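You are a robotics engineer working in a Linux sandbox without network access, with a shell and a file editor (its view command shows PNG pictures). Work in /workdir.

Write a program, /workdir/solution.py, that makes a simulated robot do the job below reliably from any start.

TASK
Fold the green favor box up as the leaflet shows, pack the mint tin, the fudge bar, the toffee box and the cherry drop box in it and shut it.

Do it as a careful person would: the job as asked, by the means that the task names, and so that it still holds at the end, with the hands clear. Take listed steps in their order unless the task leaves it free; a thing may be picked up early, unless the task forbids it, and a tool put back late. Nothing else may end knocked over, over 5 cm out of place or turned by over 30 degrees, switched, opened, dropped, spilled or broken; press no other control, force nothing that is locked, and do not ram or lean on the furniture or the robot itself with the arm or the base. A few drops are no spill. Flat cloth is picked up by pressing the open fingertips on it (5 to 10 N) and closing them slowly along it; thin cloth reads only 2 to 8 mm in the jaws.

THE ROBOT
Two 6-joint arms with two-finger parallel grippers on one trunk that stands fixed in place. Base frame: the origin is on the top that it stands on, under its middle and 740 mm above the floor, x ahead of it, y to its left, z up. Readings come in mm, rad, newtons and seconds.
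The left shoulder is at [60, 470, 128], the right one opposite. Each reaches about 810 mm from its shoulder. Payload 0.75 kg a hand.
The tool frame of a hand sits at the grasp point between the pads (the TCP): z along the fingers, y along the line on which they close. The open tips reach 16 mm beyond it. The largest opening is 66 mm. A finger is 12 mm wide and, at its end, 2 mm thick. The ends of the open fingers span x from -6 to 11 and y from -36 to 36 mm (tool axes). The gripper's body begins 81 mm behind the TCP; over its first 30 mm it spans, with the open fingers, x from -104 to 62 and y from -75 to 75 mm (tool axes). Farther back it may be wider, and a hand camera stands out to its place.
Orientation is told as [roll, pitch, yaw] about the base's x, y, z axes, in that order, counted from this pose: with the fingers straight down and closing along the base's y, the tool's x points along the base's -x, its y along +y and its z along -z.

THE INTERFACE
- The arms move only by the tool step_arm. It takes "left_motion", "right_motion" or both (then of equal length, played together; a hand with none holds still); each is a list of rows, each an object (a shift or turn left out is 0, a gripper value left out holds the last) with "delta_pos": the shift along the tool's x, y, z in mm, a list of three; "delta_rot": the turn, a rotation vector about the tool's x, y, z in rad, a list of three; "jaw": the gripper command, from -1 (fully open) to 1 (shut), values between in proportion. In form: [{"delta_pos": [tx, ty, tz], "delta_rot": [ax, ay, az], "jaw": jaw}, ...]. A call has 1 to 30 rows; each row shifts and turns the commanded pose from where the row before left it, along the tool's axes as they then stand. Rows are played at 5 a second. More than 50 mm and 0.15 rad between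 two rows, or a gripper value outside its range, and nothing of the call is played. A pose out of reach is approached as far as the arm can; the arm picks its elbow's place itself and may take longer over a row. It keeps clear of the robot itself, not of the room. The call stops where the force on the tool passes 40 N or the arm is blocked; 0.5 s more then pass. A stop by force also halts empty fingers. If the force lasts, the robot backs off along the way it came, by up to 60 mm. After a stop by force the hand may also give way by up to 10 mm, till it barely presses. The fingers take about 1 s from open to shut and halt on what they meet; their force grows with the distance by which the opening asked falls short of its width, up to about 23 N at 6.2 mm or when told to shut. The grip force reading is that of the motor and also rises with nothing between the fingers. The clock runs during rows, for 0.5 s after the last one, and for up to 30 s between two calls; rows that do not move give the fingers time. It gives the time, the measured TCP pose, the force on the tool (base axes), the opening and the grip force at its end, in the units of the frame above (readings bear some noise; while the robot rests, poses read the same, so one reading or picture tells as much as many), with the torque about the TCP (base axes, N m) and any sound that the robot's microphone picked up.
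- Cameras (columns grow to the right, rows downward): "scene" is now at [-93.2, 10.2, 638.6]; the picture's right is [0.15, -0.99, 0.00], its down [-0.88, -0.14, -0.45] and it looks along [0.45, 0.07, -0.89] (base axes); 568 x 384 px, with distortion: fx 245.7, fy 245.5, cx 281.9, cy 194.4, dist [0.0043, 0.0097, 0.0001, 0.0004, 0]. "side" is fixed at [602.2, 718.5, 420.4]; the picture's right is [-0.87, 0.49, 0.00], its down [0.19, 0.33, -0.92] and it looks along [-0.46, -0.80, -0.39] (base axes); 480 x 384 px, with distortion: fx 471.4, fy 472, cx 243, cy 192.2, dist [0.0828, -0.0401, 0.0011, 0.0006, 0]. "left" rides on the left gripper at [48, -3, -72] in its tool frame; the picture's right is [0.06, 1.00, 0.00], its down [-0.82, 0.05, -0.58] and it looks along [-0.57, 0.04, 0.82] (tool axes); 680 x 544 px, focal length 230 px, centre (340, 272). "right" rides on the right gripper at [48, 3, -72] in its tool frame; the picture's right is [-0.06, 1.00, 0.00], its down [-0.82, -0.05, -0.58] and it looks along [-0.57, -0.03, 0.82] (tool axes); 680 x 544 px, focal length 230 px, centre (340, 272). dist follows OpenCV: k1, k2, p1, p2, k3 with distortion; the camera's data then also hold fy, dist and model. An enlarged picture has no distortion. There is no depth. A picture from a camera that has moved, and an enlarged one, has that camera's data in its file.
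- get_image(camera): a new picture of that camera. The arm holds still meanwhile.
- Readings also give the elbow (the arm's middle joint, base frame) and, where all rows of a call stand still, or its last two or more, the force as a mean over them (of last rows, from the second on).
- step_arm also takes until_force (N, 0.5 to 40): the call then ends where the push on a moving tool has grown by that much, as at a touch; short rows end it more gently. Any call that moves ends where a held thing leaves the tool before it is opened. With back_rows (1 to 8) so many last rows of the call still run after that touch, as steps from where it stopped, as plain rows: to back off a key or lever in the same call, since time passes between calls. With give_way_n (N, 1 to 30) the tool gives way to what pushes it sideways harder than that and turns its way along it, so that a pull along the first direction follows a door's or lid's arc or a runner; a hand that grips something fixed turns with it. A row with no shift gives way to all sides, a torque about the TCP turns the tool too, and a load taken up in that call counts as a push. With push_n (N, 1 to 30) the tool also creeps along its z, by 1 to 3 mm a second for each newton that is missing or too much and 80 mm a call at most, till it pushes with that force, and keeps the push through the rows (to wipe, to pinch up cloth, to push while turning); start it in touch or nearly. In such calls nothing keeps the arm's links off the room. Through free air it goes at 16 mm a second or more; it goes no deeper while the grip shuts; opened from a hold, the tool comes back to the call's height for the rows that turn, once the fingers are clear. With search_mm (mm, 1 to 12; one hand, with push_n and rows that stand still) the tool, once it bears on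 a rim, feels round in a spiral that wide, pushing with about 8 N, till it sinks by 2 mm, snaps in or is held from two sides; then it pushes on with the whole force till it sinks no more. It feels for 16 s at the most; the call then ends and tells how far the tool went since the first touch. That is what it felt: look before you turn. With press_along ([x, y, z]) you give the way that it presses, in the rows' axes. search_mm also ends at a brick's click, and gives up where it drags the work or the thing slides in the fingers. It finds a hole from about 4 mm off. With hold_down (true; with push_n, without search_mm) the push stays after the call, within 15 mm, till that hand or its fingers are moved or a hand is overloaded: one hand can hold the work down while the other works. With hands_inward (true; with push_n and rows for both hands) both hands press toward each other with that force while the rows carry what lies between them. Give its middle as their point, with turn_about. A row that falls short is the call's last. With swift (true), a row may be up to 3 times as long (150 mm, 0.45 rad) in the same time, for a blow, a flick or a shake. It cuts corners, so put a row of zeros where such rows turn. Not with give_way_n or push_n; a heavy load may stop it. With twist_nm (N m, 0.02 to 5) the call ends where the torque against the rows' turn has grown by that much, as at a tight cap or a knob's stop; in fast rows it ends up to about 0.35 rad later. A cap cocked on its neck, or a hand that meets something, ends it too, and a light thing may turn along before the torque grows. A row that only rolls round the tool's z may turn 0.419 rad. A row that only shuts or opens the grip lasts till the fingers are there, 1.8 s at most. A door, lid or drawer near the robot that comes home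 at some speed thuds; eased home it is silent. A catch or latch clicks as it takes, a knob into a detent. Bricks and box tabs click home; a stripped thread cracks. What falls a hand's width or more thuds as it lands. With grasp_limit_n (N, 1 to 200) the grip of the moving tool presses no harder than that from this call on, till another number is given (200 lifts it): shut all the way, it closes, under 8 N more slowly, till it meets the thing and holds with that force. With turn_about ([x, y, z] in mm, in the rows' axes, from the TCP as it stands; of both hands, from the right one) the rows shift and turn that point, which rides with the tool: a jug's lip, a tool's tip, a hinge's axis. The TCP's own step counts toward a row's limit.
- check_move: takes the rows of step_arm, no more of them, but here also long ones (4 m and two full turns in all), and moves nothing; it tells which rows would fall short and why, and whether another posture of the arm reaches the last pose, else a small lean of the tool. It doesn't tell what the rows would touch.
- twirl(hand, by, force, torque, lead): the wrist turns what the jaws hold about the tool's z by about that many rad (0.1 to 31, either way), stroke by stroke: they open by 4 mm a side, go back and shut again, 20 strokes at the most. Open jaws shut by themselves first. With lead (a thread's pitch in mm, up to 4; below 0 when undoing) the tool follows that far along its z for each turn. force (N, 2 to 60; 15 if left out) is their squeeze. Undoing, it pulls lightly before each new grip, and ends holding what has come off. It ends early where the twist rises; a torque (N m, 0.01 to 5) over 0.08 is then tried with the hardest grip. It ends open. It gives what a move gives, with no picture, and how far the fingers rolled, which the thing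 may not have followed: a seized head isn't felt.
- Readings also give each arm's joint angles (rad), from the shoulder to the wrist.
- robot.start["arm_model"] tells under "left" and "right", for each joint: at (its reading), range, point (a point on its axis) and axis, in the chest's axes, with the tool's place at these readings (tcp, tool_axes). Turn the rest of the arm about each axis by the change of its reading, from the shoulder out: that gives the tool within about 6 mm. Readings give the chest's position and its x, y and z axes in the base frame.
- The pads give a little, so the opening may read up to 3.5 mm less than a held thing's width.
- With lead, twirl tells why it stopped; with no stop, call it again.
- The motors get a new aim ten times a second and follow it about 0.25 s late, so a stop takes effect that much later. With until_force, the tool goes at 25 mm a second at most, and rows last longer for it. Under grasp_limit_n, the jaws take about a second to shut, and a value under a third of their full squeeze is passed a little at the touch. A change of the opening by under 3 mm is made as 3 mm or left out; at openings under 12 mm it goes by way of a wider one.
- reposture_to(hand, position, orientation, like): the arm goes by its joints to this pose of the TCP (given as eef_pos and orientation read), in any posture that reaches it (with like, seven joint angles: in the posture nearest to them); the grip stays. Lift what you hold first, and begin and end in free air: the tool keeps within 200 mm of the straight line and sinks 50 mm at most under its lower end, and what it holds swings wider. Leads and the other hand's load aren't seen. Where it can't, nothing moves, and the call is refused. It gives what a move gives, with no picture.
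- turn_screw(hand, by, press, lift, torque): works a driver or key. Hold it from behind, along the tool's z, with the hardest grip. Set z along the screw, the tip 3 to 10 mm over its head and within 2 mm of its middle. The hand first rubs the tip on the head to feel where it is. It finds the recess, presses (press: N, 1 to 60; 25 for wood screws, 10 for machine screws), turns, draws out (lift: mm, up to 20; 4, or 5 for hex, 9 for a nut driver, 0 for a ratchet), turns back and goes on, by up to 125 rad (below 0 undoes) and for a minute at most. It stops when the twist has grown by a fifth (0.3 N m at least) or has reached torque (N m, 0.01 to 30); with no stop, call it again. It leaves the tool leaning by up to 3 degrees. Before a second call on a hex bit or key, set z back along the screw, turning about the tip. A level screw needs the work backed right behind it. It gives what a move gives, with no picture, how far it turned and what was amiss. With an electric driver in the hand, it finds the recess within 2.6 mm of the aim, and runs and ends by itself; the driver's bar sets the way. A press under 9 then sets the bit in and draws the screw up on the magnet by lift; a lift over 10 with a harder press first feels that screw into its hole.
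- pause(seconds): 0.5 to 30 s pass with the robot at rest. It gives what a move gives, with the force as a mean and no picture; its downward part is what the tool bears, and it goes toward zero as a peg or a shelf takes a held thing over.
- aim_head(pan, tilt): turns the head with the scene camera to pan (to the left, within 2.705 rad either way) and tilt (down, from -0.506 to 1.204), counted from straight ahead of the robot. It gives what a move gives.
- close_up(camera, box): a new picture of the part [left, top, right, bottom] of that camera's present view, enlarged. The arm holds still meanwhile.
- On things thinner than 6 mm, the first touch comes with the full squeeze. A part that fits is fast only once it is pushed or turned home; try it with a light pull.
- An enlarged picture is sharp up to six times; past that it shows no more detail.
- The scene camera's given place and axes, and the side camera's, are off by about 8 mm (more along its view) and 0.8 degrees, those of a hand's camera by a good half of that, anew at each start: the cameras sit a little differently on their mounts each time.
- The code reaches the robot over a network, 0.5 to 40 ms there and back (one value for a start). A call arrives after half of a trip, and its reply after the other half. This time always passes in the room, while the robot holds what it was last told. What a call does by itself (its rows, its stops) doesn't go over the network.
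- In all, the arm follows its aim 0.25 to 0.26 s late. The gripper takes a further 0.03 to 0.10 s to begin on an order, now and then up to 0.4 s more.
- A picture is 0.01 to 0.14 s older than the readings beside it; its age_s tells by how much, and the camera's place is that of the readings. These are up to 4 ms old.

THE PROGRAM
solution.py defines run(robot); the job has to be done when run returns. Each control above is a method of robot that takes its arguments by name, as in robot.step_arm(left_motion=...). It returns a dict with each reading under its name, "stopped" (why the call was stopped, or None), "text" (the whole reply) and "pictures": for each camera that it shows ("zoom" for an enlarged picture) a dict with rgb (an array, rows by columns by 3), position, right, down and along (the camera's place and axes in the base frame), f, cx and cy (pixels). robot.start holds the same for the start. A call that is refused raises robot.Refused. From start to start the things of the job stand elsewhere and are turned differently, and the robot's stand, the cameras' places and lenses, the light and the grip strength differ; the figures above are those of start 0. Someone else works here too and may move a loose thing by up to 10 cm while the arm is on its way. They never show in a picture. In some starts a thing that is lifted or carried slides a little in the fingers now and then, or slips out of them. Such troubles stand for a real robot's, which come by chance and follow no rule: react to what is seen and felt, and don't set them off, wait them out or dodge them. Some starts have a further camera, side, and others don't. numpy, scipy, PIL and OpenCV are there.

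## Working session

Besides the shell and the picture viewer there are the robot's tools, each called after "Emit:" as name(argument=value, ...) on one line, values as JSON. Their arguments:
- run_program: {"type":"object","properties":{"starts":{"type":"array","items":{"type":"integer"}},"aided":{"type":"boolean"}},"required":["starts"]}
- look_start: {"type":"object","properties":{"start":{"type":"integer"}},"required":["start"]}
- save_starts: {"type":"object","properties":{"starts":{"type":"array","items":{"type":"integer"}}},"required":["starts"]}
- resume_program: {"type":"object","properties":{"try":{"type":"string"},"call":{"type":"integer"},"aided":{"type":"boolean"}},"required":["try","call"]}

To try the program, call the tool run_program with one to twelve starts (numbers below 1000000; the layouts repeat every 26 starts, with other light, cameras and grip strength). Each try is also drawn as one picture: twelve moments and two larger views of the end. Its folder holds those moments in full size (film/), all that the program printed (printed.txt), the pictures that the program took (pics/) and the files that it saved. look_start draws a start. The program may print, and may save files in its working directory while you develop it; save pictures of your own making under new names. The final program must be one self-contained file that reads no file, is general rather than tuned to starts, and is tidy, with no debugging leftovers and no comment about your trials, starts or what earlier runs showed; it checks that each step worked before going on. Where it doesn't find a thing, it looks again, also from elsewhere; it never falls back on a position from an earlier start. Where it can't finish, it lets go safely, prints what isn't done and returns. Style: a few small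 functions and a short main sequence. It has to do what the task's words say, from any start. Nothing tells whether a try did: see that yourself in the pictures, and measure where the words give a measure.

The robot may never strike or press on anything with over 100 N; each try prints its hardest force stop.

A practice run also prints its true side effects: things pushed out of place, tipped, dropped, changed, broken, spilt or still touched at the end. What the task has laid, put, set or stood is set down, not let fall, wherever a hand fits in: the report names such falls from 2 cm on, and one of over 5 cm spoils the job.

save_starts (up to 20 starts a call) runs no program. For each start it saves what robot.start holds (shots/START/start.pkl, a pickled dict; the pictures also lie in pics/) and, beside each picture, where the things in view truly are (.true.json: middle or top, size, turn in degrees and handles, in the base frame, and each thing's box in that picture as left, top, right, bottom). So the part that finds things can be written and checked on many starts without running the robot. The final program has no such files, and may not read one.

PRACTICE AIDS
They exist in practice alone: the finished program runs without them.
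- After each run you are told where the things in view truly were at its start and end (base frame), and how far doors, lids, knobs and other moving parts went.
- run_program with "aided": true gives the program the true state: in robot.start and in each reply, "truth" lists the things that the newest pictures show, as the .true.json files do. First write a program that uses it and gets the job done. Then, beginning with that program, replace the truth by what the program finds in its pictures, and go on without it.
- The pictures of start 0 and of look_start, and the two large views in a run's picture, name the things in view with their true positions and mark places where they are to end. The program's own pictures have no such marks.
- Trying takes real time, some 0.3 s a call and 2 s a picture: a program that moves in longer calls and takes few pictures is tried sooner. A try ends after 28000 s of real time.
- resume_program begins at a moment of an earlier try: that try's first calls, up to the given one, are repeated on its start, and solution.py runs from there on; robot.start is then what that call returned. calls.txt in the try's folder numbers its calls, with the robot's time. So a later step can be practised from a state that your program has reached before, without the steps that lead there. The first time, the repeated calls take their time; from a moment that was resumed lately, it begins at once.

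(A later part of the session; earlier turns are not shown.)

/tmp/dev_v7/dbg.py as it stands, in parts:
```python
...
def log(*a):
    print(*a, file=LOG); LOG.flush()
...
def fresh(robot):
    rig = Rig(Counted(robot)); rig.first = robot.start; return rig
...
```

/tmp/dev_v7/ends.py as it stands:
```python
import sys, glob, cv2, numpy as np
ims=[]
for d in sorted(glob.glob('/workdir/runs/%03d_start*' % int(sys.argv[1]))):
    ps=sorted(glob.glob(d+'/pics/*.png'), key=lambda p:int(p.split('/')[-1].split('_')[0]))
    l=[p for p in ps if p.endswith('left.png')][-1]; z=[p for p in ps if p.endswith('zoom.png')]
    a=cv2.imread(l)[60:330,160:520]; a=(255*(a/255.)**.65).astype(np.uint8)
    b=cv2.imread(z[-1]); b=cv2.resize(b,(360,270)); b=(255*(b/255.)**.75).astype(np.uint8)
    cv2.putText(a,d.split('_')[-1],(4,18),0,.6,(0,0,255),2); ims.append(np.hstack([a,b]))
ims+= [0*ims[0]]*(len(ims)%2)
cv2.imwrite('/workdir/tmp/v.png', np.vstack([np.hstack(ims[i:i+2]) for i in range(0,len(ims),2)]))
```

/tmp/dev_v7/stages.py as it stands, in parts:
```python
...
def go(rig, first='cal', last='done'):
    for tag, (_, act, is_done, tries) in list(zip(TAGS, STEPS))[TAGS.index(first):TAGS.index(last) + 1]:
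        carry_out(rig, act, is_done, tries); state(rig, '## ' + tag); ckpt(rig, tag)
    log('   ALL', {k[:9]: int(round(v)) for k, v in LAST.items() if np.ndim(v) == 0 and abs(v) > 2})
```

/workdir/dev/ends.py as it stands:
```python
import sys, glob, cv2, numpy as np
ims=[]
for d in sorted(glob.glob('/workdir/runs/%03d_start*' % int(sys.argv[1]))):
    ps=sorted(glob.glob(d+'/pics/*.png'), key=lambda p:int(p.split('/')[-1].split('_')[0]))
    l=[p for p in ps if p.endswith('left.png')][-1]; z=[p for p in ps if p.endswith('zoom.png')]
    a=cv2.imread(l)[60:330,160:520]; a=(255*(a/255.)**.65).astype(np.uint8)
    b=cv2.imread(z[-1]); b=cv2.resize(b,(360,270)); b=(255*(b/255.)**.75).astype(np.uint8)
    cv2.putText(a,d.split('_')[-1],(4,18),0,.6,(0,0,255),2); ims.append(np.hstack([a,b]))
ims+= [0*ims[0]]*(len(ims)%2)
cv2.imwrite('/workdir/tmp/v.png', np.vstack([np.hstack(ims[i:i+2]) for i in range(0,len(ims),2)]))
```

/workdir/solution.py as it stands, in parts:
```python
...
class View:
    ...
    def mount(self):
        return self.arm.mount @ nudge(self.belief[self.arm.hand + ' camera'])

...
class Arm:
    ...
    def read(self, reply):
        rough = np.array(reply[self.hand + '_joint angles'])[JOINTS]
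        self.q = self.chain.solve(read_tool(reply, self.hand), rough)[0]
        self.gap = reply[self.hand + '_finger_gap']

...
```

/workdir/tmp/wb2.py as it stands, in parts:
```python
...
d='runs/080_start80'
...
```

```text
truly, parts that move: green favor box left front ear turns from 90 (shut) to 0 (open) degrees: -0 at the start, -38.6 to 151.6 on the way, 89.5 at the end; green favor box left outer wall turns from 90 (shut) to 0 (open) degrees: -0 at the start, -0.1 to 90.5 on the way, 89.5 at the end; green favor box left wall top turns from 90 (shut) to 0 (open) degrees: 0 at the start, 0 to 98.7 on the way, 91.5 at the end; green favor box left inner wall turns from 90 (shut) to 0 (open) degrees: 0 at the start, 0 to 100.5 on the way, 87.7 at the end; green favor box front wall turns from 90 (shut) to 0 (open) degrees: 0 at the start, 0 to 149.3 on the way, 89.1 at the end; green favor box left back ear turns from 90 (shut) to 0 (open) degrees: 0 at the start, -42.2 to 152.7 on the way, 89.5 at the end; green favor box right front ear turns from 90 (shut) to 0 (open) degrees: -0 at the start, -38.6 to 155.2 on the way, 89.5 at the end; green favor box right wall top turns from 90 (shut) to 0 (open) degrees: 0 at the start, 0 to 98.7 on the way, 90.7 at the end
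The box is folded, packed and shut.

start 559238: the program ran to its end; ended at 888 s after 554 calls; force stops 0; side effects: none; picture: runs/094_start559238/film.png
truly, at the start (base frame, mm): green favor box middle [177.0, -7.0, 2.0], turned 73.0 degrees; mint tin middle [242.0, -267.0, 9.0], turned 24.0 degrees; green favor box inside top [173.0, -6.0, 3.0], turned 73.0 degrees; fudge bar middle [23.0, -182.0, 9.0], turned -178.0 degrees; toffee box middle [217.0, 301.0, 9.0], turned 11.0 degrees; cherry drop box middle [103.0, 346.0, 9.0], turned 11.0 degrees; green favor box front wall middle [254.0, -30.0, 2.0], turned to 0.0 degrees (shut 90.0, open 0.0); green favor box left front ear middle [220.0, -138.0, 2.0], turned to -0.0 degrees (shut 90.0, open 0.0); green favor box right inner wall middle [228.0, 165.0, 2.0], turned to 0.0 degrees (shut 90.0, open 0.0); green favor box right wall top middle [220.0, 137.0, 2.0], turned to 0.0 degrees (shut 90.0, open 0.0); green favor box right front ear middle [285.0, 79.0, 2.0], turned to -0.0 degrees (shut 90.0, open 0.0); green favor box right outer wall middle [211.0, 108.0, 2.0], turned to -0.0 degrees (shut 90.0, open 0.0); green favor box left outer wall middle [142.0, -122.0, 2.0], turned to -0.0 degrees (shut 90.0, open 0.0); green favor box left wall top middle [134.0, -150.0, 2.0], turned to 0.0 degrees (shut 90.0, open 0.0); green favor box left inner wall middle [126.0, -178.0, 2.0], turned to 0.0 degrees (shut 90.0, open 0.0); green favor box right back ear middle [133.0, 125.0, 2.0], turned to 0.0 degrees (shut 90.0, open 0.0)
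truly, at the end (base frame, mm): green favor box middle [241.0, -3.0, 2.0], turned -94.0 degrees; mint tin middle [270.0, -48.0, 12.0], turned 86.0 degrees; green favor box inside top [245.0, -3.0, 3.0], turned -94.0 degrees; fudge bar middle [278.0, 32.0, 12.0], turned 86.0 degrees; toffee box middle [235.0, 39.0, 12.0], turned 86.0 degrees; cherry drop box middle [228.0, -38.0, 12.0], turned 86.0 degrees; green favor box right wall top middle [235.0, -93.0, 55.0], turned to 90.1 degrees (shut 90.0, open 0.0); green favor box left wall top middle [247.0, 87.0, 55.0], turned to 90.4 degrees (shut 90.0, open 0.0); green favor box right back ear middle [265.0, -95.0, 26.0], turned to 89.5 degrees (shut 90.0, open 0.0); green favor box right outer wall middle [235.0, -96.0, 28.0], turned to 89.5 degrees (shut 90.0, open 0.0); green favor box left outer wall middle [248.0, 90.0, 28.0], turned to 89.5 degrees (shut 90.0, open 0.0); green favor box left back ear middle [277.0, 85.0, 26.0], turned to 89.5 degrees (shut 90.0, open 0.0); green favor box right inner wall middle [236.0, -89.0, 29.0], turned to 89.1 degrees (shut 90.0, open 0.0); green favor box right lid wing middle [236.0, -85.0, 33.0], turned to 88.8 degrees (shut 90.0, open 0.0); green favor box left inner wall middle [247.0, 83.0, 28.0], turned to 88.9 degrees (shut 90.0, open 0.0); green favor box left lid wing middle [247.0, 79.0, 33.0], turned to 88.8 degrees (shut 90.0, open 0.0)
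truly, parts that move: green favor box front wall turns from 90 (shut) to 0 (open) degrees: 0 at the start, 0 to 150.5 on the way, 89.1 at the end; green favor box left front ear turns from 90 (shut) to 0 (open) degrees: -0 at the start, -43.2 to 151.5 on the way, 89.5 at the end; green favor box right inner wall turns from 90 (shut) to 0 (open) degrees: 0 at the start, 0 to 110.1 on the way, 89.1 at the end; green favor box right wall top turns from 90 (shut) to 0 (open) degrees: 0 at the start, 0 to 98.9 on the way, 90.1 at the end; green favor box right front ear turns from 90 (shut) to 0 (open) degrees: -0 at the start, -43.2 to 155.5 on the way, 89.5 at the end; green favor box right outer wall turns from 90 (shut) to 0 (open) degrees: -0 at the start, -0 to 90.5 on the way, 89.5 at the end; green favor box left outer wall turns from 90 (shut) to 0 (open) degrees: -0 at the start, -0 to 90.5 on the way, 89.5 at the end; green favor box left wall top turns from 90 (shut) to 0 (open) degrees: 0 at the start, 0 to 98.5 on the way, 90.4 at the end
Trouble: the cherry drop box had to be drawn clear first
Stopped: no success in 4 tries. Not done: shut the lid
```

```bash
cd /workdir && python3 dev/ends.py 094; ls runs/094_start559238/pics | grep png | tail -22 | tr '\n' ' '; echo; cat dev/p7_lid.py
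```

```text
417_zoom.png 418_zoom.png 419_zoom.png 420_zoom.png 425_left.png 457_zoom.png 458_zoom.png 459_zoom.png 460_zoom.png 465_left.png 467_left.png 474_left.png 486_zoom.png 487_zoom.png 564_zoom.png 566_left.png 577_zoom.png 579_left.png 589_zoom.png 592_left.png 602_zoom.png 604_left.png 


# ---------------------------------------------------------------- shutting

def on_panel(rig, name, angles, T):
    """A pose told on the flat blank, as it rides on a panel when the box is folded to these angles."""
    box = rig.belief.box()
    return box @ panel_poses({**rig.belief.angles(), **angles})[name] @ np.linalg.inv(box) @ T


def by_flap(rig, arm, flap, lid, fold):
    """The pinch on the tuck or a wing."""
    grip = arm.at((-234, 48, CARD / 2), 116, 90, 90) if flap == 'tuck' else arm.at((-168, 100, CARD / 2), 130, 90, -90)
    return on_panel(rig, flap, {'lid': lid, flap: fold}, grip)


def over_crease(rig, arm, flap, lid, slant, gap):
    """The pose with one fingertip on the lid and the other beyond a flap's crease."""
    if flap == 'tuck':
        grip = arm.at((-183.4, 0, 0), 180, 90 + slant, -90, gap) @ turn(Y, -20)
    else:
        grip = arm.at((-183, 54, 0), 90, 90 + slant, 90, gap) @ turn(Y, -10)
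    return on_panel(rig, 'lid', {'lid': lid}, grip)


def span(fold):
    """The slant and the gap with which fingers over a crease hold its flap at an angle."""
    chord = polar((28, CARD / 2), 30, fold, CARD / 2)
    return np.degrees(np.arctan2(*chord)), np.hypot(*chord)


def take_flap(rig, arm, flap, lid):
    grip = by_flap(rig, arm, flap, lid, rig.belief[flap][0])
    rig.swing({arm: backed(grip, 85)}, gap={arm: 50})
    rig.move({arm: [grip]}, speed=80)
    rig.settle(arm, within=1.5)
    pinch(rig, arm); full(rig, 'took')


def crease(rig, arm, flap, lid):
    """Bends a flap just past square. It springs half way back, and so will bear on its wall in the box."""
    if rig.belief[flap] < 40:
        folds = np.linspace(rig.belief[flap][0], 112, 9)[1:]
        rig.move({arm: [by_flap(rig, arm, flap, lid, fold) for fold in folds]}, speed=60); full(rig, flap)
        rig.move({arm: [by_flap(rig, arm, flap, lid, fold) for fold in (95, 78, 60)]}, speed=60)
        expect(rig, 3, {flap: 55})


def reach_over(rig, arm, flap, lid):
    slant, gap = span(55)
    T = over_crease(rig, arm, flap, lid - 3, slant, gap + 8)
    rig.swing({arm: backed(T, 70)}, gap={arm: gap + 8})
    rig.move({arm: [T]}, speed=80)
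    rig.settle(arm, within=1.2); full(rig, 'over')


def hold_in(rig, flaps, lid, *folds, push=-Z):
    for slant, gap in map(span, folds):
        rig.move({arm: [over_crease(rig, arm, flap, lid, slant, gap)] for arm, flap in flaps.items()},
                 speed=25, gap={arm: gap - 1.5 for arm in flaps}, push={arm: push for arm in flaps}); full(rig, f'in {gap:.0f}')


def bend_flaps(rig):
    """Creases the tuck and the wings, and brings the lid forward by the wings."""
    left, right = rig.arms
    lid = rig.belief['lid'][0]
    take_flap(rig, right, own(right, 'wing'), lid)
    if rig.belief['tuck'] < 40:
        take_flap(rig, left, 'tuck', lid)
        crease(rig, left, 'tuck', lid)
        let_go(rig, left, gap=24); full(rig, 'let go')
    take_flap(rig, left, own(left, 'wing'), lid)
    for arm in rig.arms:
        crease(rig, arm, own(arm, 'wing'), lid)
    rig.move({arm: [by_flap(rig, arm, own(arm, 'wing'), angle, 60) for angle in np.linspace(lid, 20, 6)[1:]]
              for arm in rig.arms}, speed=60, push={arm: -2 * Z for arm in rig.arms}); full(rig, 'forward')
    expect(rig, 3, {'lid': 18})


def lead_wings_in(rig):
    """Holds the wings in and lowers the lid till they are between the side walls."""
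    wings = {arm: own(arm, 'wing') for arm in rig.arms}
    for arm in rig.arms[::-1]:
        let_go(rig, arm, gap=24); full(rig, 'let go')
        stand_by(rig, arm)
        reach_over(rig, arm, wings[arm], 18)
        hold_in(rig, {arm: wings[arm]}, 18, 68)
    hold_in(rig, wings, 18, 85, 100)
    rig.move({arm: [over_crease(rig, arm, wings[arm], lid, *span(100)) for lid in (27, 36, 45, 55)] for arm in wings},
             speed=40, push=rig.both(-3 * Z)); state(rig, 'wings'); ckpt(rig, 'wings')
    expect(rig, 3, {'lid': 52, 'wing+': 90, 'wing-': 90})


def leave_wing(rig, arm):
    if not arm.is_aside:
        hold_in(rig, {arm: own(arm, 'wing')}, 53, 80)
        rig.move({arm: [backed(arm.goal, 70)]}); full(rig, 'let go')


def lead_tuck_in(rig):
    """Holds the tuck in and lowers the lid home, with the other hand as a stop behind the box."""
    left, right = rig.arms
    forward, lid = rig.belief.box()[:3, 0], rig.belief['lid'][0]
    leave_wing(rig, left)
    reach_over(rig, left, 'tuck', lid)
    hold_in(rig, {left: 'tuck'}, lid, 55)
    leave_wing(rig, right)
    stop = right.at((-62, 5, 42), 155, 24, -155)
    behind = pose(-12 * forward) @ stop
    rig.swing({right: backed(behind, 60)}, gap={right: 50})
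    rig.move({right: [behind]}, speed=80)
    rig.move({right: [stop]}, speed=25); state(rig, 'stop')
    hold_in(rig, {left: 'tuck'}, 52, 72, 88, 100, 110, 120, push=-0.7 * forward - 2 * Z)
    slant, gap = span(120)
    rig.move({left: [over_crease(rig, left, 'tuck', lid, slant, gap) for lid in (63, 71)]}, speed=40,
             push={left: -0.7 * forward - 3 * Z}); state(rig, 'in')
    rig.move({left: [over_crease(rig, left, 'tuck', *step, gap) for step in ((72, 55), (74, 78), (82, 98), (91, 102))],
              right: [stop, stop, behind, behind]}, speed=40, push={left: -4 * Z}); full(rig, 'shut')
    lift_off(rig, left, right); state(rig, 'off')
    stand_by(rig, right)


def press_lid(rig):
    arm = rig.left
    spot = arm.at((35, 0, WALL + CARD), 90, 10)
    rig.swing({arm: raised(spot, 60)}, gap={arm: 24})
    press(rig, {arm: spot}, 4); state(rig, 'press')
    rig.wait(1)
    lift_off(rig, arm); state(rig, 'off')


def shut_lid(rig):
    """Takes the lid on from wherever it stands."""
    if rig.belief['lid'] < 40:
        bend_flaps(rig)
        lead_wings_in(rig)
    if rig.belief['lid'] < 72:
        lead_tuck_in(rig)
    press_lid(rig)


def is_shut(rig):
    """Looks from above, then from the side: only there does a lid that is ajar show."""
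    def flaps(lid, tuck, wings):
        return {'lid': lid, 'tuck': tuck, 'wing+': wings, 'wing-': wings}

    lowered = flaps(90, 88, 88), flaps(64, 55, 88), flaps(50, 55, 55)
    if look(rig, *lowered, flaps(0, 55, 55), flaps(-40, 55, 55), flaps(-40, 0, 0))['lid'] > 40:
        rig.swing({rig.left: rig.left.at((0, 165, 75), 90, 60)}, gap={rig.left: OPEN})
        look(rig, *lowered, spread=6, arm=rig.left)
        stand_by(rig, rig.left)
    return rig.belief['lid'] > 84 and min(rig.belief['wing+'], rig.belief['wing-']) > 70
```

View /workdir/tmp/v.png

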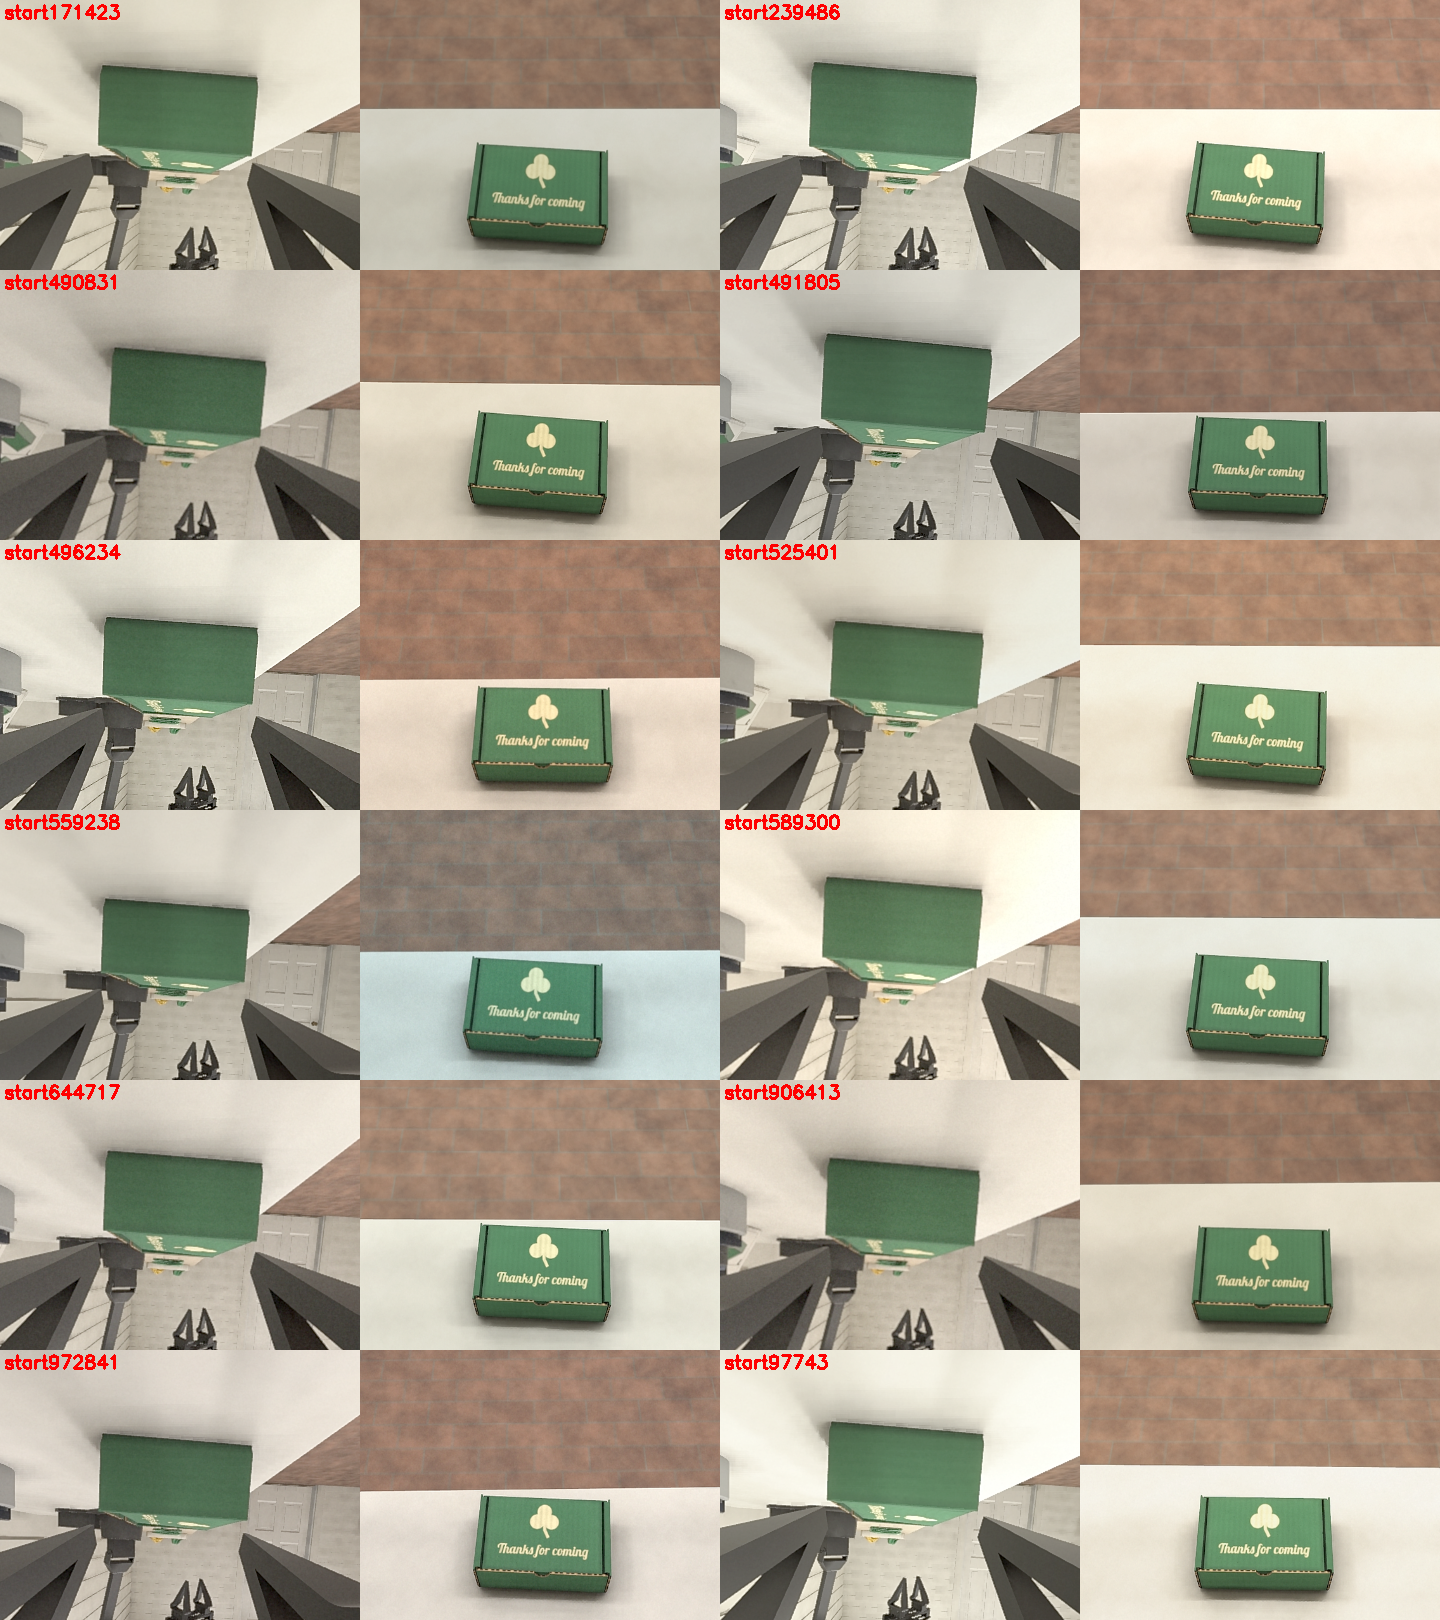

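```bash
cd /workdir && cat dev/p2_see.py; grep -n -A32 "^def expect" solution.py; grep -n -A28 "^def look" solution.py | head -60
```

```text
# ---------------------------------------------------------------- seeing

CARD_COLOUR = np.array([82, 120, 85])


def balance(rgb):
    """The gains that take out a camera's cast: they give the greenest large part of its picture the card's colour."""
    colour = cv2.GaussianBlur(rgb.astype(np.float32), (0, 0), 2)
    usable = (colour.min(2) > 20) & (colour.max(2) < 245)
    greenness = np.where(usable, np.log(colour + 1) @ (-1, 2, -1), -9)
    card = np.abs(greenness - np.percentile(greenness, 97.5, method='nearest')) < 0.2
    return CARD_COLOUR / (np.median(colour[card], axis=0) + 1e-3)


class Picture:
    def __init__(self, data, gains=1):
        self.rgb, self.focal = np.float32(data['rgb'] * gains), data['f']
        # A channel that overflowed was at least as bright as the others.
        self.rgb = np.where(data['rgb'] > 250, self.rgb.max(2, keepdims=True), self.rgb)
        self.centre = np.array([data['cx'], data['cy']]) - 0.5
        if 'dist' in data:
            lens = np.array([[self.focal, 0, self.centre[0]], [0, data['fy'], self.centre[1]], [0, 0, 1]])
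            self.rgb = cv2.undistort(self.rgb, lens, np.array(data['dist'], float))
        axes = Rotation.from_matrix(np.c_[data['right'], data['down'], data['along']]).as_matrix()
        self.told = pose(data['position'], axes)
        self.green = self.rgb[..., 1] - self.rgb[..., 0]
        self.light = self.rgb.max(2)
        self.card = cv2.medianBlur(np.uint8(self.green > 0.13 * self.light + 4), 5) > 0

    def project(self, camera, points):
        seen = (points - camera[:3, 3]) @ camera[:3, :3]
        return seen[..., :2] / np.maximum(seen[..., 2:], 1e-3) * self.focal + self.centre

    def patches(self, hues):
        """The convex outlines of the things whose hue against the table's white lies in a range: as far as
        that hue reaches, pale or vivid, and as far as their sharp edges do, since glare may bleach them."""
        colour = cv2.GaussianBlur(self.rgb, (0, 0), 0.8)
        dimmest = colour.min(2)
        colour /= np.median(colour[dimmest >= np.percentile(dimmest, 85)], axis=0)
        red, green, blue = np.log(colour + 0.04).transpose(2, 0, 1)
        hue, vivid = np.degrees(np.arctan2(blue - green, red - green)), np.hypot(blue - green, red - green)
        tinted = ((hue - hues[0]) % 360 < hues[1] - hues[0]) & (colour.max(2) > 0.15)
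        masks = [cv2.morphologyEx(np.uint8(tinted & (vivid > least)), cv2.MORPH_OPEN, np.ones((3, 3)))
                 for least in (0.07, 0.14, 0.3)]
        edges = cv2.Canny(np.uint8(np.clip(200 * colour, 0, 255)), 50, 100)
        for mask in (*masks, masks[0] | edges):
            mask = cv2.morphologyEx(mask, cv2.MORPH_CLOSE, np.ones((5, 5)))
            for patch in cv2.findContours(mask, cv2.RETR_EXTERNAL, cv2.CHAIN_APPROX_SIMPLE)[0]:
                if cv2.contourArea(patch) > 30:
                    hull = cv2.convexHull(patch)
                    within = cv2.fillConvexPoly(np.zeros_like(mask), hull, 1) > 0
                    if np.mean((tinted[within] - 0.5) * vivid[within] ** 2) > 0.005:
                        yield np.float32(hull[:, 0])


def sample(image, pixels, outside=np.nan):
    return map_coordinates(image, [pixels[..., 1], pixels[..., 0]], order=1, cval=outside)


def normals(pixels, along, outward):
    """Unit normals in the picture of edges through pixels and along, pointing to outward's side."""
    normal = (along - pixels)[:, ::-1] * (1, -1)
    normal *= np.sign((normal * (outward - pixels)).sum(1))[:, None]
    return normal / (np.linalg.norm(normal, axis=1)[:, None] + 1e-9)


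def steepest_fall(image, pixels, normal, reach):
    """How far along each normal the image falls most steeply, and how steeply per pixel."""
    steps = np.arange(-reach - 1, reach + 1.01, 0.5)
    profile = sample(gaussian_filter(image, max(0.7, reach / 10)), pixels[:, None] + normal[:, None] * steps[:, None])
    fall = np.nan_to_num(profile[:, :-2] - profile[:, 2:])
    k = (fall * np.exp(-0.5 * (steps[1:-1] / reach) ** 2))[:, 1:-1].argmax(1) + 1
    before, peak, after = (fall[np.arange(len(k)), k + d] for d in (-1, 0, 1))
    shift = np.clip(0.5 * (before - after) / np.minimum(before - 2 * peak + after, -1e-6), -1, 1)
    return steps[k + 1] + 0.5 * shift, peak * (peak >= np.maximum(before, after))


def finger_outline(gap):
    """Points on the outline of the fingers' ends, and at each the way along it and the way out of the finger."""
    edges = np.diff(FINGER_END, axis=0)
    points = (FINGER_END[:-1] + np.linspace(0.15, 0.85, 12)[:, None, None] * edges).reshape(-1, 3) + (0, gap / 2, 0)
    along, outward = np.tile(edges / 20, (12, 1)), np.tile([(1, 0, 0), (0, -1, 0), (0, -1, 0)], (12, 1))
    return [np.vstack([a, a * (1, -1, 1)]) for a in (points, along, outward)]


class Belief:
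    """A Kalman filter over the errors of the arms and the cameras, the box's pose and its fold angles."""

    def __init__(self, chains):
        spreads = {'scene': [6, 6, 6, 0.6, 0.6, 0.6], 'box': [0.01] * 6, 'folds': [0.01] * (len(NAMES) - 1),
                   'jitter': [0.01] * 6}
        for hand in HANDS:
            spreads.update({hand + ' joints': [1, 0.7, 0.7, 3, 3, 4], hand + ' base': [2, 2, 2, 0.4, 0.4, 0.4],
                            hand + ' tip': [1, 0.7, 1], hand + ' camera': [4, 4, 7, 0.4, 0.4, 0.4]})
        ends = np.cumsum([len(s) for s in spreads.values()])
        self.index = {key: np.arange(end - len(s), end) for (key, s), end in zip(spreads.items(), ends)}
        self.index.update({name: self.index['folds'][k:k + 1] for k, name in enumerate(NAMES[1:])})
        self.spreads, self.chains = np.concatenate(list(spreads.values())), chains
        self.forget()

    def forget(self):
        self.x, self.P = np.zeros(len(self.spreads)), np.diag(self.spreads ** 2)

    def __getitem__(self, key):
        return self.x[self.index[key]]

    def reset(self, key, spread, value=None):
        """Forgets what is known of these numbers, down to the given spread."""
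        i = self.index[key]
        self.P[i, :] = self.P[:, i] = 0
        self.P[i, i] = np.square(spread)
        if value is not None:
            self.x[i] = value

    def angles(self):
        return dict(zip(NAMES[1:], self['folds']))

    def box(self):
        x, y, z, roll, pitch, yaw = self['box']
        return pose((x, y, z)) @ turn(Z, yaw) @ turn((roll, pitch, 0), 1)

    def panels(self):
        return self.box() @ np.array(list(panel_poses(self.angles()).values()))

    def fingertip(self, hand, q):
        """The true pose of the middle between the fingers' ends at these motor angles."""
        chain = self.chains[hand]
        shoulder = pose(chain.points[1])
        tool = chain.forward(q + np.radians(self[hand + ' joints']))
        return (shoulder @ nudge(self[hand + ' base']) @ np.linalg.inv(shoulder) @ tool @ FINGERTIP
                @ pose(self[hand + ' tip']))

    def slopes(self, function, keys):
        """The derivatives of a function of the state, by the state's numbers under these keys."""
        value = function()
        slopes = np.zeros(value.shape + self.x.shape)
        for i in np.concatenate([self.index[key] for key in keys]):
            self.x[i] += 0.01
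            slopes[..., i] = (function() - value) / 0.01
            self.x[i] -= 0.01
        return slopes

    def fit(self, measure, reaches):
        """Updates the state from edges sought over ever shorter reaches (pixels); gives the share that fit.
        measure(reach) gives each edge's offset, its derivatives, and the number of edges sought."""
        start, knowledge = self.x.copy(), np.linalg.inv(self.P)
        for reach in reaches:
            offset, slopes, sought = measure(reach)
            step, trust = np.zeros_like(self.x), np.ones(len(offset))
            for _ in range(6):
                weighted = slopes.T * trust / max(1.5, reach / 2) ** 2
                total = knowledge + weighted @ slopes
                step = np.linalg.solve(total, weighted @ offset - knowledge @ (self.x - start))
                trust = 1 / (1 + ((offset - slopes @ step) / max(0.8, reach / 4)) ** 2) ** 2
            self.x += step
        self.P = np.linalg.inv(total)
        return (np.abs(offset - slopes @ step) < 1.2).sum() / max(sought, 1)


class View:
    """A picture, and where its camera truly was as far as the belief knows."""

    def __init__(self, belief, picture, arm=None):
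        self.belief, self.picture, self.arm = belief, picture, arm
        self.keys = ['scene', 'jitter']
        if arm:
            self.q, self.gap = arm.q.copy(), arm.gap
            self.keys = [arm.hand + part for part in (' joints', ' base', ' tip', ' camera')] + ['jitter']

    def mount(self):
        return self.arm.mount @ nudge(self.belief[self.arm.hand + ' camera'])

    def camera(self):
        if self.arm:
            camera = self.belief.fingertip(self.arm.hand, self.q) @ self.mount()
        else:
            camera = self.picture.told @ nudge(self.belief['scene'])
        return camera @ nudge(self.belief['jitter'])

    def outline(self):
        """The box's cut edges in sight: their numbers, a function for their pixels, and their normals."""
        poses, camera = self.belief.panels(), self.camera()
        T = poses[EDGE_PANEL]
        middle = np.einsum('nab,nb->na', T[:, :3, :3], EDGE_POINT) + T[:, :3, 3]
        sight = camera[:3, 3] - middle
        facing = (sight * T[:, :3, 2]).sum(1) / np.linalg.norm(sight, axis=1)
        on_face = EDGE_POINT + np.outer(np.sign(facing) * CARD / 2, Z)

        def pixels(which, shift=0):
            moved = self.belief.panels()[EDGE_PANEL[which]]
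            points = np.einsum('nab,nb->na', moved[:, :3, :3], (on_face + shift)[which]) + moved[:, :3, 3]
            return self.picture.project(self.camera(), points)

        every = np.arange(len(middle))
        inward = middle + T[:, :3, 2] * (np.sign(facing) * CARD / 2)[:, None] \
            - np.einsum('nab,nb->na', T[:, :3, :3], EDGE_NORMAL)
        shown = (np.abs(facing) > 0.15) & (-sight @ camera[:3, 2] > 20)
        shown &= ~hidden(inward, EDGE_PANEL, camera[:3, 3], poses)
        shown &= np.isfinite(sample(self.picture.green, pixels(every))) & ~(EDGE_SLIT & (middle[:, 2] < 8))
        which = every[shown]
        normal = normals(pixels(which), pixels(which, np.cross(EDGE_NORMAL, Z)), pixels(which, EDGE_NORMAL))
        return which, lambda: pixels(which), normal

    def box_edges(self, reach):
        picture = self.picture
        _, locate, normal = self.outline()
        pixels = locate()
        offset, fall = steepest_fall(picture.green, pixels, normal, reach)
        found = pixels + normal * offset[:, None]
        on_card = sample(picture.green, found - 2.5 * normal, 0) > 12
        good = on_card & (fall > 5 / max(1, reach / 7))
        if reach > 4:
            good &= sample(picture.light, found + 5 * normal, 0) > 75
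        slopes = self.belief.slopes(lambda: (locate() * normal).sum(1), self.keys + ['box', 'folds'])
        return offset[good], slopes[good], (sample(picture.green, pixels - 2.5 * normal, 0) > 12).sum()

    def finger_edges(self, reach):
        points, along, outward = finger_outline(self.gap)

        def locate(shift=0):
            return self.picture.project(self.mount(), points + shift)

        normal = normals(locate(), locate(along), locate(outward))
        offset, fall = steepest_fall(-np.sqrt(self.picture.light), locate(), normal, reach)
        slopes = self.belief.slopes(lambda: (locate() * normal).sum(1), [self.arm.hand + ' camera'])
        return 2 * offset[fall > 0.4], 2 * slopes[fall > 0.4], len(points)

    def search_fingers(self):
        """Shifts the camera on its mount to where the fingers' outline is darkest within and lightest outside."""
        points, _, outward = finger_outline(self.gap)
        mount, light = self.arm.mount, gaussian_filter(np.log(self.picture.light + 10), 1)
        shifts = np.mgrid[-13.5:14:1.5, -13.5:14:1.5, -25.5:26:1.5].reshape(3, -1).T
        seen = points - (shifts @ mount[:3, :3].T)[:, None]
        outside, within = (sample(light, self.picture.project(mount, seen + side * outward), 0) for side in (1, -1))
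        contrast = np.clip(outside - within, -0.4, 0.4).mean(1)
        self.belief.x[self.belief.index[self.arm.hand + ' camera'][:3]] = shifts[contrast.argmax()]

    def search_box(self):
        """Steps each loose number of the box to where its shape covers the most green and the least ground.
        Gives how much of the green in sight that explains."""
        belief, picture, camera = self.belief, self.picture, self.camera()
        pixels = np.indices(picture.card.shape)[::-1].reshape(2, -1).T
        x, y, _ = self.on_plane(pixels, 0).T.reshape(3, *picture.card.shape)
        leaflet, trunk = x < -50, (x < 70) & (np.abs(y) < 55)
        evidence = np.where(picture.card, 1, -1 * (picture.light > 75)) * ~(leaflet | trunk)
        doubt = 25 * (picture.focal / np.linalg.norm(camera[:3, 3] - belief.box()[:3, 3])) ** 2
        start, spread = belief.x.copy(), np.sqrt(np.diag(belief.P))

        def cover():
            shape = np.zeros(evidence.shape, np.uint8)
            for T, outline in zip(belief.panels(), OUTLINES):
                cv2.fillPoly(shape, [np.int32(16 * picture.project(camera, apply(T, outline)))], 1, shift=4)
            return (evidence * shape).sum()

        def merit(i, value):
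            belief.x[i] = value
            return cover() - doubt * abs(value - start[i]) / spread[i]

        loose = [i for i in np.r_[belief.index['box'], belief.index['folds']] if spread[i] > 3]
        for reach in (3, 2, 1, 0.5, 0.2):
            for i in loose:
                belief.x[i] = max(belief.x[i] + spread[i] * np.linspace(-reach, reach, 13), key=lambda v: merit(i, v))
        belief.P[loose, loose] = 9
        return cover() / max((evidence > 0).sum(), 1)

    def fit_box(self, reaches):
        self.belief.reset('jitter', [0.4, 0.4, 0.4, 0.15, 0.15, 0.15] if self.arm else [0.2] * 3 + [0.02] * 3, 0)
        return self.belief.fit(self.box_edges, reaches)

    def on_plane(self, pixels, height):
        camera, picture = self.camera(), self.picture
        rays = np.c_[(pixels - picture.centre) / picture.focal, np.ones(len(pixels))] @ camera[:3, :3].T
        return camera[:3, 3] + rays * ((height - camera[2, 3]) / rays[:, 2])[:, None]

    def from_above(self, image, frame, size, step):
        """The image laid onto the plane z = 0 of a frame: rows run along its x, columns along its y."""
        x, y = np.meshgrid(*(np.arange(-s, s + step / 2, step) for s in size), indexing='ij')
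        pixels = self.picture.project(self.camera(), apply(frame, np.stack([x, y, 0 * x], -1))).astype(np.float32)
        return cv2.remap(image, pixels[..., 0], pixels[..., 1], cv2.INTER_LINEAR)


def find_blank(view):
    """Where the flat blank lies (x, y, yaw), from its green shape, and how well that matches."""
    table = view.from_above(np.float32(view.picture.card), pose((200, 0, CARD)), (520, 580), 4)
    best = (0, None)
    for yaw in np.arange(-70, 71, 2):
        turned = cv2.getRotationMatrix2D((280, 240), -yaw, 0.25) + ((0, 0, -208), (0, 0, -168))
        shape = cv2.warpAffine(np.float32(PANEL_MAP >= 0), turned, (145, 145)).T
        _, score, _, (column, row) = cv2.minMaxLoc(cv2.matchTemplate(table, shape, cv2.TM_CCOEFF_NORMED))
        if score > best[0]:
            best = (score, (4 * (row + 72) - 320, 4 * (column + 72) - 580, yaw))
    return best


def find_sweet(view, name, allowed, heights=(0, SWEET_HEIGHT)):
    """How well the best patch of a sweet's colour matches its shape between two heights (0 to 1), and its place."""
    camera, best = view.camera(), (0, None)

    def mismatch(place, patch):
        shape = cv2.convexHull(np.float32(view.picture.project(camera, sweet_corners(name, place, heights))))
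        shared = cv2.intersectConvexConvex(shape, patch)[0]
        return 1 - shared / (cv2.contourArea(shape) + cv2.contourArea(patch) - shared)

    for patch in view.picture.patches(SWEETS[name][2]):
        flat = np.float32(view.on_plane(patch, heights[1] - 3)[:, :2])
        middle = (flat.min(0) + flat.max(0)) / 2
        if not (600 < cv2.contourArea(flat) < 9000 and allowed(middle)):
            continue
        start = min(([*middle, bearing] for bearing in range(0, 180, 10)), key=lambda place: mismatch(place, patch))
        fit = minimize(mismatch, start, (patch,), 'Nelder-Mead',
                       options={'initial_simplex': start + 5 * np.eye(4, 3), 'xatol': 0.1, 'fatol': 1e-3})
        best = max(best, (1 - fit.fun, fit.x), key=lambda found: found[0])
    return best


def find_edge(view, middle, bearing, size):
    """Where the table ends along a bearing, within a strip about a point."""
    frame = pose((*middle, 0)) @ turn(Z, bearing)
    table = view.from_above(view.picture.rgb[..., 2], frame, size, 2)
    fall = np.median((table[:-4] - table[4:]) / (table[:-4] + table[4:] + 1), axis=1)
    return apply(frame, (4 - size[0] + 2 * fall.argmax(), 0, 0))
865:def expect(rig, spread, angles):
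866-    for name, angle in angles.items():
867-        rig.belief.reset(name, spread, angle)
868-
869-
870-def look(rig, *guesses, spread=10, arm=None):
871-    """Finds the box anew, from the head or an arm, folded about as in the one of these guesses that fits best."""
872-    belief = rig.belief
873-    before = belief.x.copy(), belief.P.copy()
874-    extent = [apply(belief.box() @ T, outline) for guess in guesses or [{}]
875-              for T, outline in zip(panel_poses({**belief.angles(), **guess}).values(), OUTLINES)]
876-    for shift, yaw, margin, least in ((10, 5, 12, 0.7), (40, 15, 60, 0.6)):
877-        view, fits = rig.hand_view(arm) if arm else rig.scene_view(np.vstack(extent), margin), []
878-        for guess in guesses or [{}]:
879-            belief.x, belief.P = (part.copy() for part in before)
880-            belief.reset('box', [shift, shift, 0.01, 0.01, 0.01, yaw])
881-            expect(rig, spread, guess)
882-            fits.append((view.search_box(), belief.x, belief.P))
883-        match, belief.x, belief.P = max(fits, key=lambda fit: fit[0])
884-        if match > least:
885-            view.fit_box((8, 4, 2))
886-            return belief.angles()
887-    belief.x, belief.P = before
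888-    raise Failed('the box is not as expected')
889-
890-
891-def near(rig, x, yaw, within):
892-    """Whether the box stands straight ahead at this distance and bearing."""
893-    return (np.abs(rig.belief['box'][[0, 1, 5]] - (x, 0, yaw)) < np.multiply(within, (1, 2, 0.8))).all()
894-
895-
896-def pinch(rig, *arms):
897-    rig.grip({arm: 0 for arm in arms})
870:def look(rig, *guesses, spread=10, arm=None):
871-    """Finds the box anew, from the head or an arm, folded about as in the one of these guesses that fits best."""
872-    belief = rig.belief
873-    before = belief.x.copy(), belief.P.copy()
874-    extent = [apply(belief.box() @ T, outline) for guess in guesses or [{}]
875-              for T, outline in zip(panel_poses({**belief.angles(), **guess}).values(), OUTLINES)]
876-    for shift, yaw, margin, least in ((10, 5, 12, 0.7), (40, 15, 60, 0.6)):
877-        view, fits = rig.hand_view(arm) if arm else rig.scene_view(np.vstack(extent), margin), []
878-        for guess in guesses or [{}]:
879-            belief.x, belief.P = (part.copy() for part in before)
880-            belief.reset('box', [shift, shift, 0.01, 0.01, 0.01, yaw])
881-            expect(rig, spread, guess)
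882-            fits.append((view.search_box(), belief.x, belief.P))
883-        match, belief.x, belief.P = max(fits, key=lambda fit: fit[0])
884-        if match > least:
885-            view.fit_box((8, 4, 2))
886-            return belief.angles()
887-    belief.x, belief.P = before
888-    raise Failed('the box is not as expected')
889-
890-
891-def near(rig, x, yaw, within):
892-    """Whether the box stands straight ahead at this distance and bearing."""
893-    return (np.abs(rig.belief['box'][[0, 1, 5]] - (x, 0, yaw)) < np.multiply(within, (1, 2, 0.8))).all()
894-
895-
896-def pinch(rig, *arms):
897-    rig.grip({arm: 0 for arm in arms})
898-    if min(arm.gap for arm in arms) < 1:
```

```bash
cd /workdir && cat dev/stages.py; cat dev/mk.sh; grep -n "^def \|^[A-Z_]* *=" dev/dbg.py; tail -45 runs/094_start559238/calls.txt | tr '\n' ';'
```

```text
TAGS = 'cal clear square front turned back ears sides locked mint fudge toffee cherry done'.split()
def go(rig, first='cal', last='done'):
    for tag, (_, act, is_done, tries) in list(zip(TAGS, STEPS))[TAGS.index(first):TAGS.index(last) + 1]:
        carry_out(rig, act, is_done, tries); state(rig, '## ' + tag); ckpt(rig, tag)
    log('   ALL', {k[:9]: int(round(v)) for k, v in LAST.items() if np.ndim(v) == 0 and abs(v) > 2})
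#!/bin/bash
# usage: mk.sh < experiment
cd /workdir; cat dev/p[0-9]_*.py dev/dbg.py dev/stages.py - > solution.py
6:LOG = open('log.txt', 'w') if __name__ != '__main__' else sys.stdout
7:def log(*a):
9:def overlay(view, name=None):
15:def true_box(truth):
23:TN = {'front wall':'front','back wall':'back','lid':'lid'}
26:def truth_line(reply):
45:def ckpt(rig, name):
50:def fresh(robot):
52:def restore(robot, path):
58:SNAPS = []; SNAP = False
59:LAST = {}
60:def state(rig, tag=''):
65:def truth_now(reply):
73:def snap(rig, tag='', at=(0, 0, 30), size=330, cams=('side', 'scene')):
89:def run(robot):
93:TRACE = []
95:def play(self, rows, gap=None, **o):
101:FULL = False
102:def full(rig, tag):
108:def cube(x,y,z): return np.array(list(itertools.product(x,y,z)),float)
109:def hand_parts(gap):
118:PPTS = []
121:def clearance(rig, ways, gaps, lim=15):
137:def swing(self, goals, gap=None):
146:def versus(rig, tag, name, score, place):
150:def tabs(rig, tag=''):
510 786.2 s pause;511 787.4 s step_arm;512 788.5 s step_arm;513 791.8 s step_arm;514 791.8 s close_up;515 799.3 s step_arm;516 799.3 s get_image;517 806.0 s step_arm;518 809.2 s step_arm;519 810.3 s step_arm;520 811.1 s step_arm;521 812.0 s step_arm;522 813.6 s pause;523 814.8 s step_arm;524 816.0 s step_arm;525 819.2 s step_arm;526 819.3 s close_up;527 826.6 s step_arm;528 826.7 s get_image;529 833.2 s step_arm;530 836.4 s step_arm;531 837.5 s step_arm;532 838.3 s step_arm;533 839.2 s step_arm;534 840.8 s pause;535 842.0 s step_arm;536 843.1 s step_arm;537 846.3 s step_arm;538 846.4 s close_up;539 853.6 s step_arm;540 853.7 s get_image;541 860.5 s step_arm;542 863.6 s step_arm;543 864.8 s step_arm;544 865.5 s step_arm;545 866.5 s step_arm;546 868.0 s pause;547 869.2 s step_arm;548 870.4 s step_arm;549 873.6 s step_arm;550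 873.6 s close_up;551 881.0 s step_arm;552 881.0 s get_image;553 887.7 s step_arm;554 888.5 s step_arm;
```

```bash
cd /workdir && sed -n 1,22p dev/dbg.py; sed -n 45,64p dev/dbg.py; sed -n 89,92p dev/dbg.py; cat > /tmp/exp.py <<'E'

_look = look
LOOKS = []
def look(rig, *guesses, spread=10, arm=None):
    if 'cherry drop box' not in rig.packed or len(guesses) < 2:
        return _look(rig, *guesses, spread=spread, arm=arm)
    import copy
    before = rig.belief.x.copy(), rig.belief.P.copy()
    out = _look(rig, *guesses, spread=spread, arm=arm)
    log('LOOK', arm and arm.hand, {k: round(float(out[k]), 1) for k in ('lid', 'tuck', 'wing+', 'wing-')}, np.round(rig.belief['box'], 1))
    robot, rig.robot = rig.robot, None
    LOOKS.append(copy.deepcopy((rig.__dict__, before, guesses, spread, arm and arm.hand)))
    rig.robot = robot
    pickle.dump([({**d, 'belief': d['belief'].__dict__ | {'chains': None}, 'arms': [(a.q, a.gap, a.mount) for a in d['arms']], 'left': None, 'right': None, 'scene': None}, *r) for d, *r in LOOKS], open('looks.pkl', 'wb'))
    return out
def experiment(robot): go(fresh(robot))
E
dev/mk.sh < /tmp/exp.py; python3 -c "import ast;ast.parse(open('solution.py').read())"; grep -n "import.*pickle" solution.py
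```

```text
# ---- development only
import pickle, sys, time, os
np.set_printoptions(precision=1, suppress=True, linewidth=220)
LOG = open('log.txt', 'w') if __name__ != '__main__' else sys.stdout
def log(*a):
    print(*a, file=LOG); LOG.flush()
def overlay(view, name=None):
    im = view.picture.rgb[..., ::-1].copy()
    which, locate, normal = view.outline()
    for u, v in locate(): im[int(v + .5), int(u + .5)] = (0, 0, 255)
    if name: cv2.imwrite(name, im)
    return im
def true_box(truth):
    M={'left front ear':(79.1,-113.4),'right front ear':(79.1,113.4),'left outer wall':(0,-120.1),'right outer wall':(0,120.1),'left wall top':(0,-149.8),'right wall top':(0,149.8),'left inner wall':(0,-179.1),'right inner wall':(0,179.1),'left back ear':(-79.1,-113.4),'right back ear':(-79.1,113.4),'':(0,0)}
    A=[];B=[]
    for t in truth:
        n=t['name'][len('green favor box '):]
        if t['name'].startswith('green') and n in M: A.append(complex(*M[n]));B.append(complex(*t['centre'][:2]))
    A=np.array(A);B=np.array(B); r=((B-B.mean())*np.conj(A-A.mean())).sum(); r/=abs(r); o=B.mean()-r*A.mean()
    return np.array([o.real,o.imag,np.degrees(np.angle(r))])
def ckpt(rig, name):
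    robot = rig.robot; rig.robot = None
    d = dict(n=robot.n, rig={k: v for k, v in rig.__dict__.items() if k not in ('belief', 'arms', 'left', 'right', 'scene')}, scene=rig.scene.__dict__,
             x=rig.belief.x, P=rig.belief.P, start=rig.first, arms=[{k: v for k, v in a.__dict__.items() if k not in ('belief', 'chain')} for a in rig.arms])
    pickle.dump(d, open(f'ck_{name}.pkl', 'wb')); rig.robot = robot; log('CKPT', name, 'call', robot.n, 't', robot.moved['time_s'])
def fresh(robot):
    rig = Rig(Counted(robot)); rig.first = robot.start; return rig
def restore(robot, path):
    d = pickle.load(open(path, 'rb'))
    class F: start = d['start']
    rig = Rig(F); rig.__dict__.update(d['rig']); rig.robot = Counted(robot, d['n']); rig.belief.x, rig.belief.P = d['x'], d['P']; rig.scene.__dict__ = d['scene']
    for a, s in zip(rig.arms, d['arms']): s.pop('goal', 0); a.__dict__.update(s)
    return rig
SNAPS = []; SNAP = False
LAST = {}
def state(rig, tag=''):
    B = np.linalg.inv(rig.belief.box()); I = lambda v: ','.join(str(int(round(x))) for x in v)
    arms = [f"{a.hand[0].upper()} {I((B @ a.tip())[:3, 3])} e{I(B[:3,:3] @ (a.tip() - a.goal)[:3, 3])} F{I(rig.robot.moved[a.hand + '_force'])} g{a.gap:.0f}" for a in rig.arms if a.tip()[2, 3] < 160]
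    now = truth_now(rig.robot.last); new = {k: v for k, v in now.items() if np.abs(np.subtract(LAST.get(k, 0), v)).max() > 1.4}; LAST.update(new)
    log(f'{tag:8s}', *arms, '|', *[f'{k}={I(np.atleast_1d(v))}' for k, v in new.items()])
def run(robot):
    import traceback
    try: experiment(robot)
    except Exception: log(traceback.format_exc()[-900:])
1700:import pickle, sys, time, os
```

```bash
cd /workdir && cat > /tmp/exp.py <<'E'

_look = look
LOOKS = []
def look(rig, *guesses, spread=10, arm=None):
    before = rig.belief.x.copy(), rig.belief.P.copy()
    out = _look(rig, *guesses, spread=spread, arm=arm)
    if len(rig.packed) == 4 and len(guesses) > 1:
        log('LOOK', arm and arm.hand, {k: round(float(out[k]), 1) for k in ('lid', 'tuck', 'wing+', 'wing-')}, np.round(rig.belief['box'], 1))
        LOOKS.append(dict(before=before, guesses=guesses, spread=spread, hand=arm and arm.hand, pictures=rig.reply['pictures'], gains=dict(rig.gains),
                          arm=arm and (arm.q.copy(), arm.gap, arm.mount.copy())))
        pickle.dump((rig.first, LOOKS), open('looks.pkl', 'wb'))
    return out
def experiment(robot): go(fresh(robot))
E
dev/mk.sh < /tmp/exp.py; python3 -c "import ast;ast.parse(open('solution.py').read())"
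```

```text
(no output)
```

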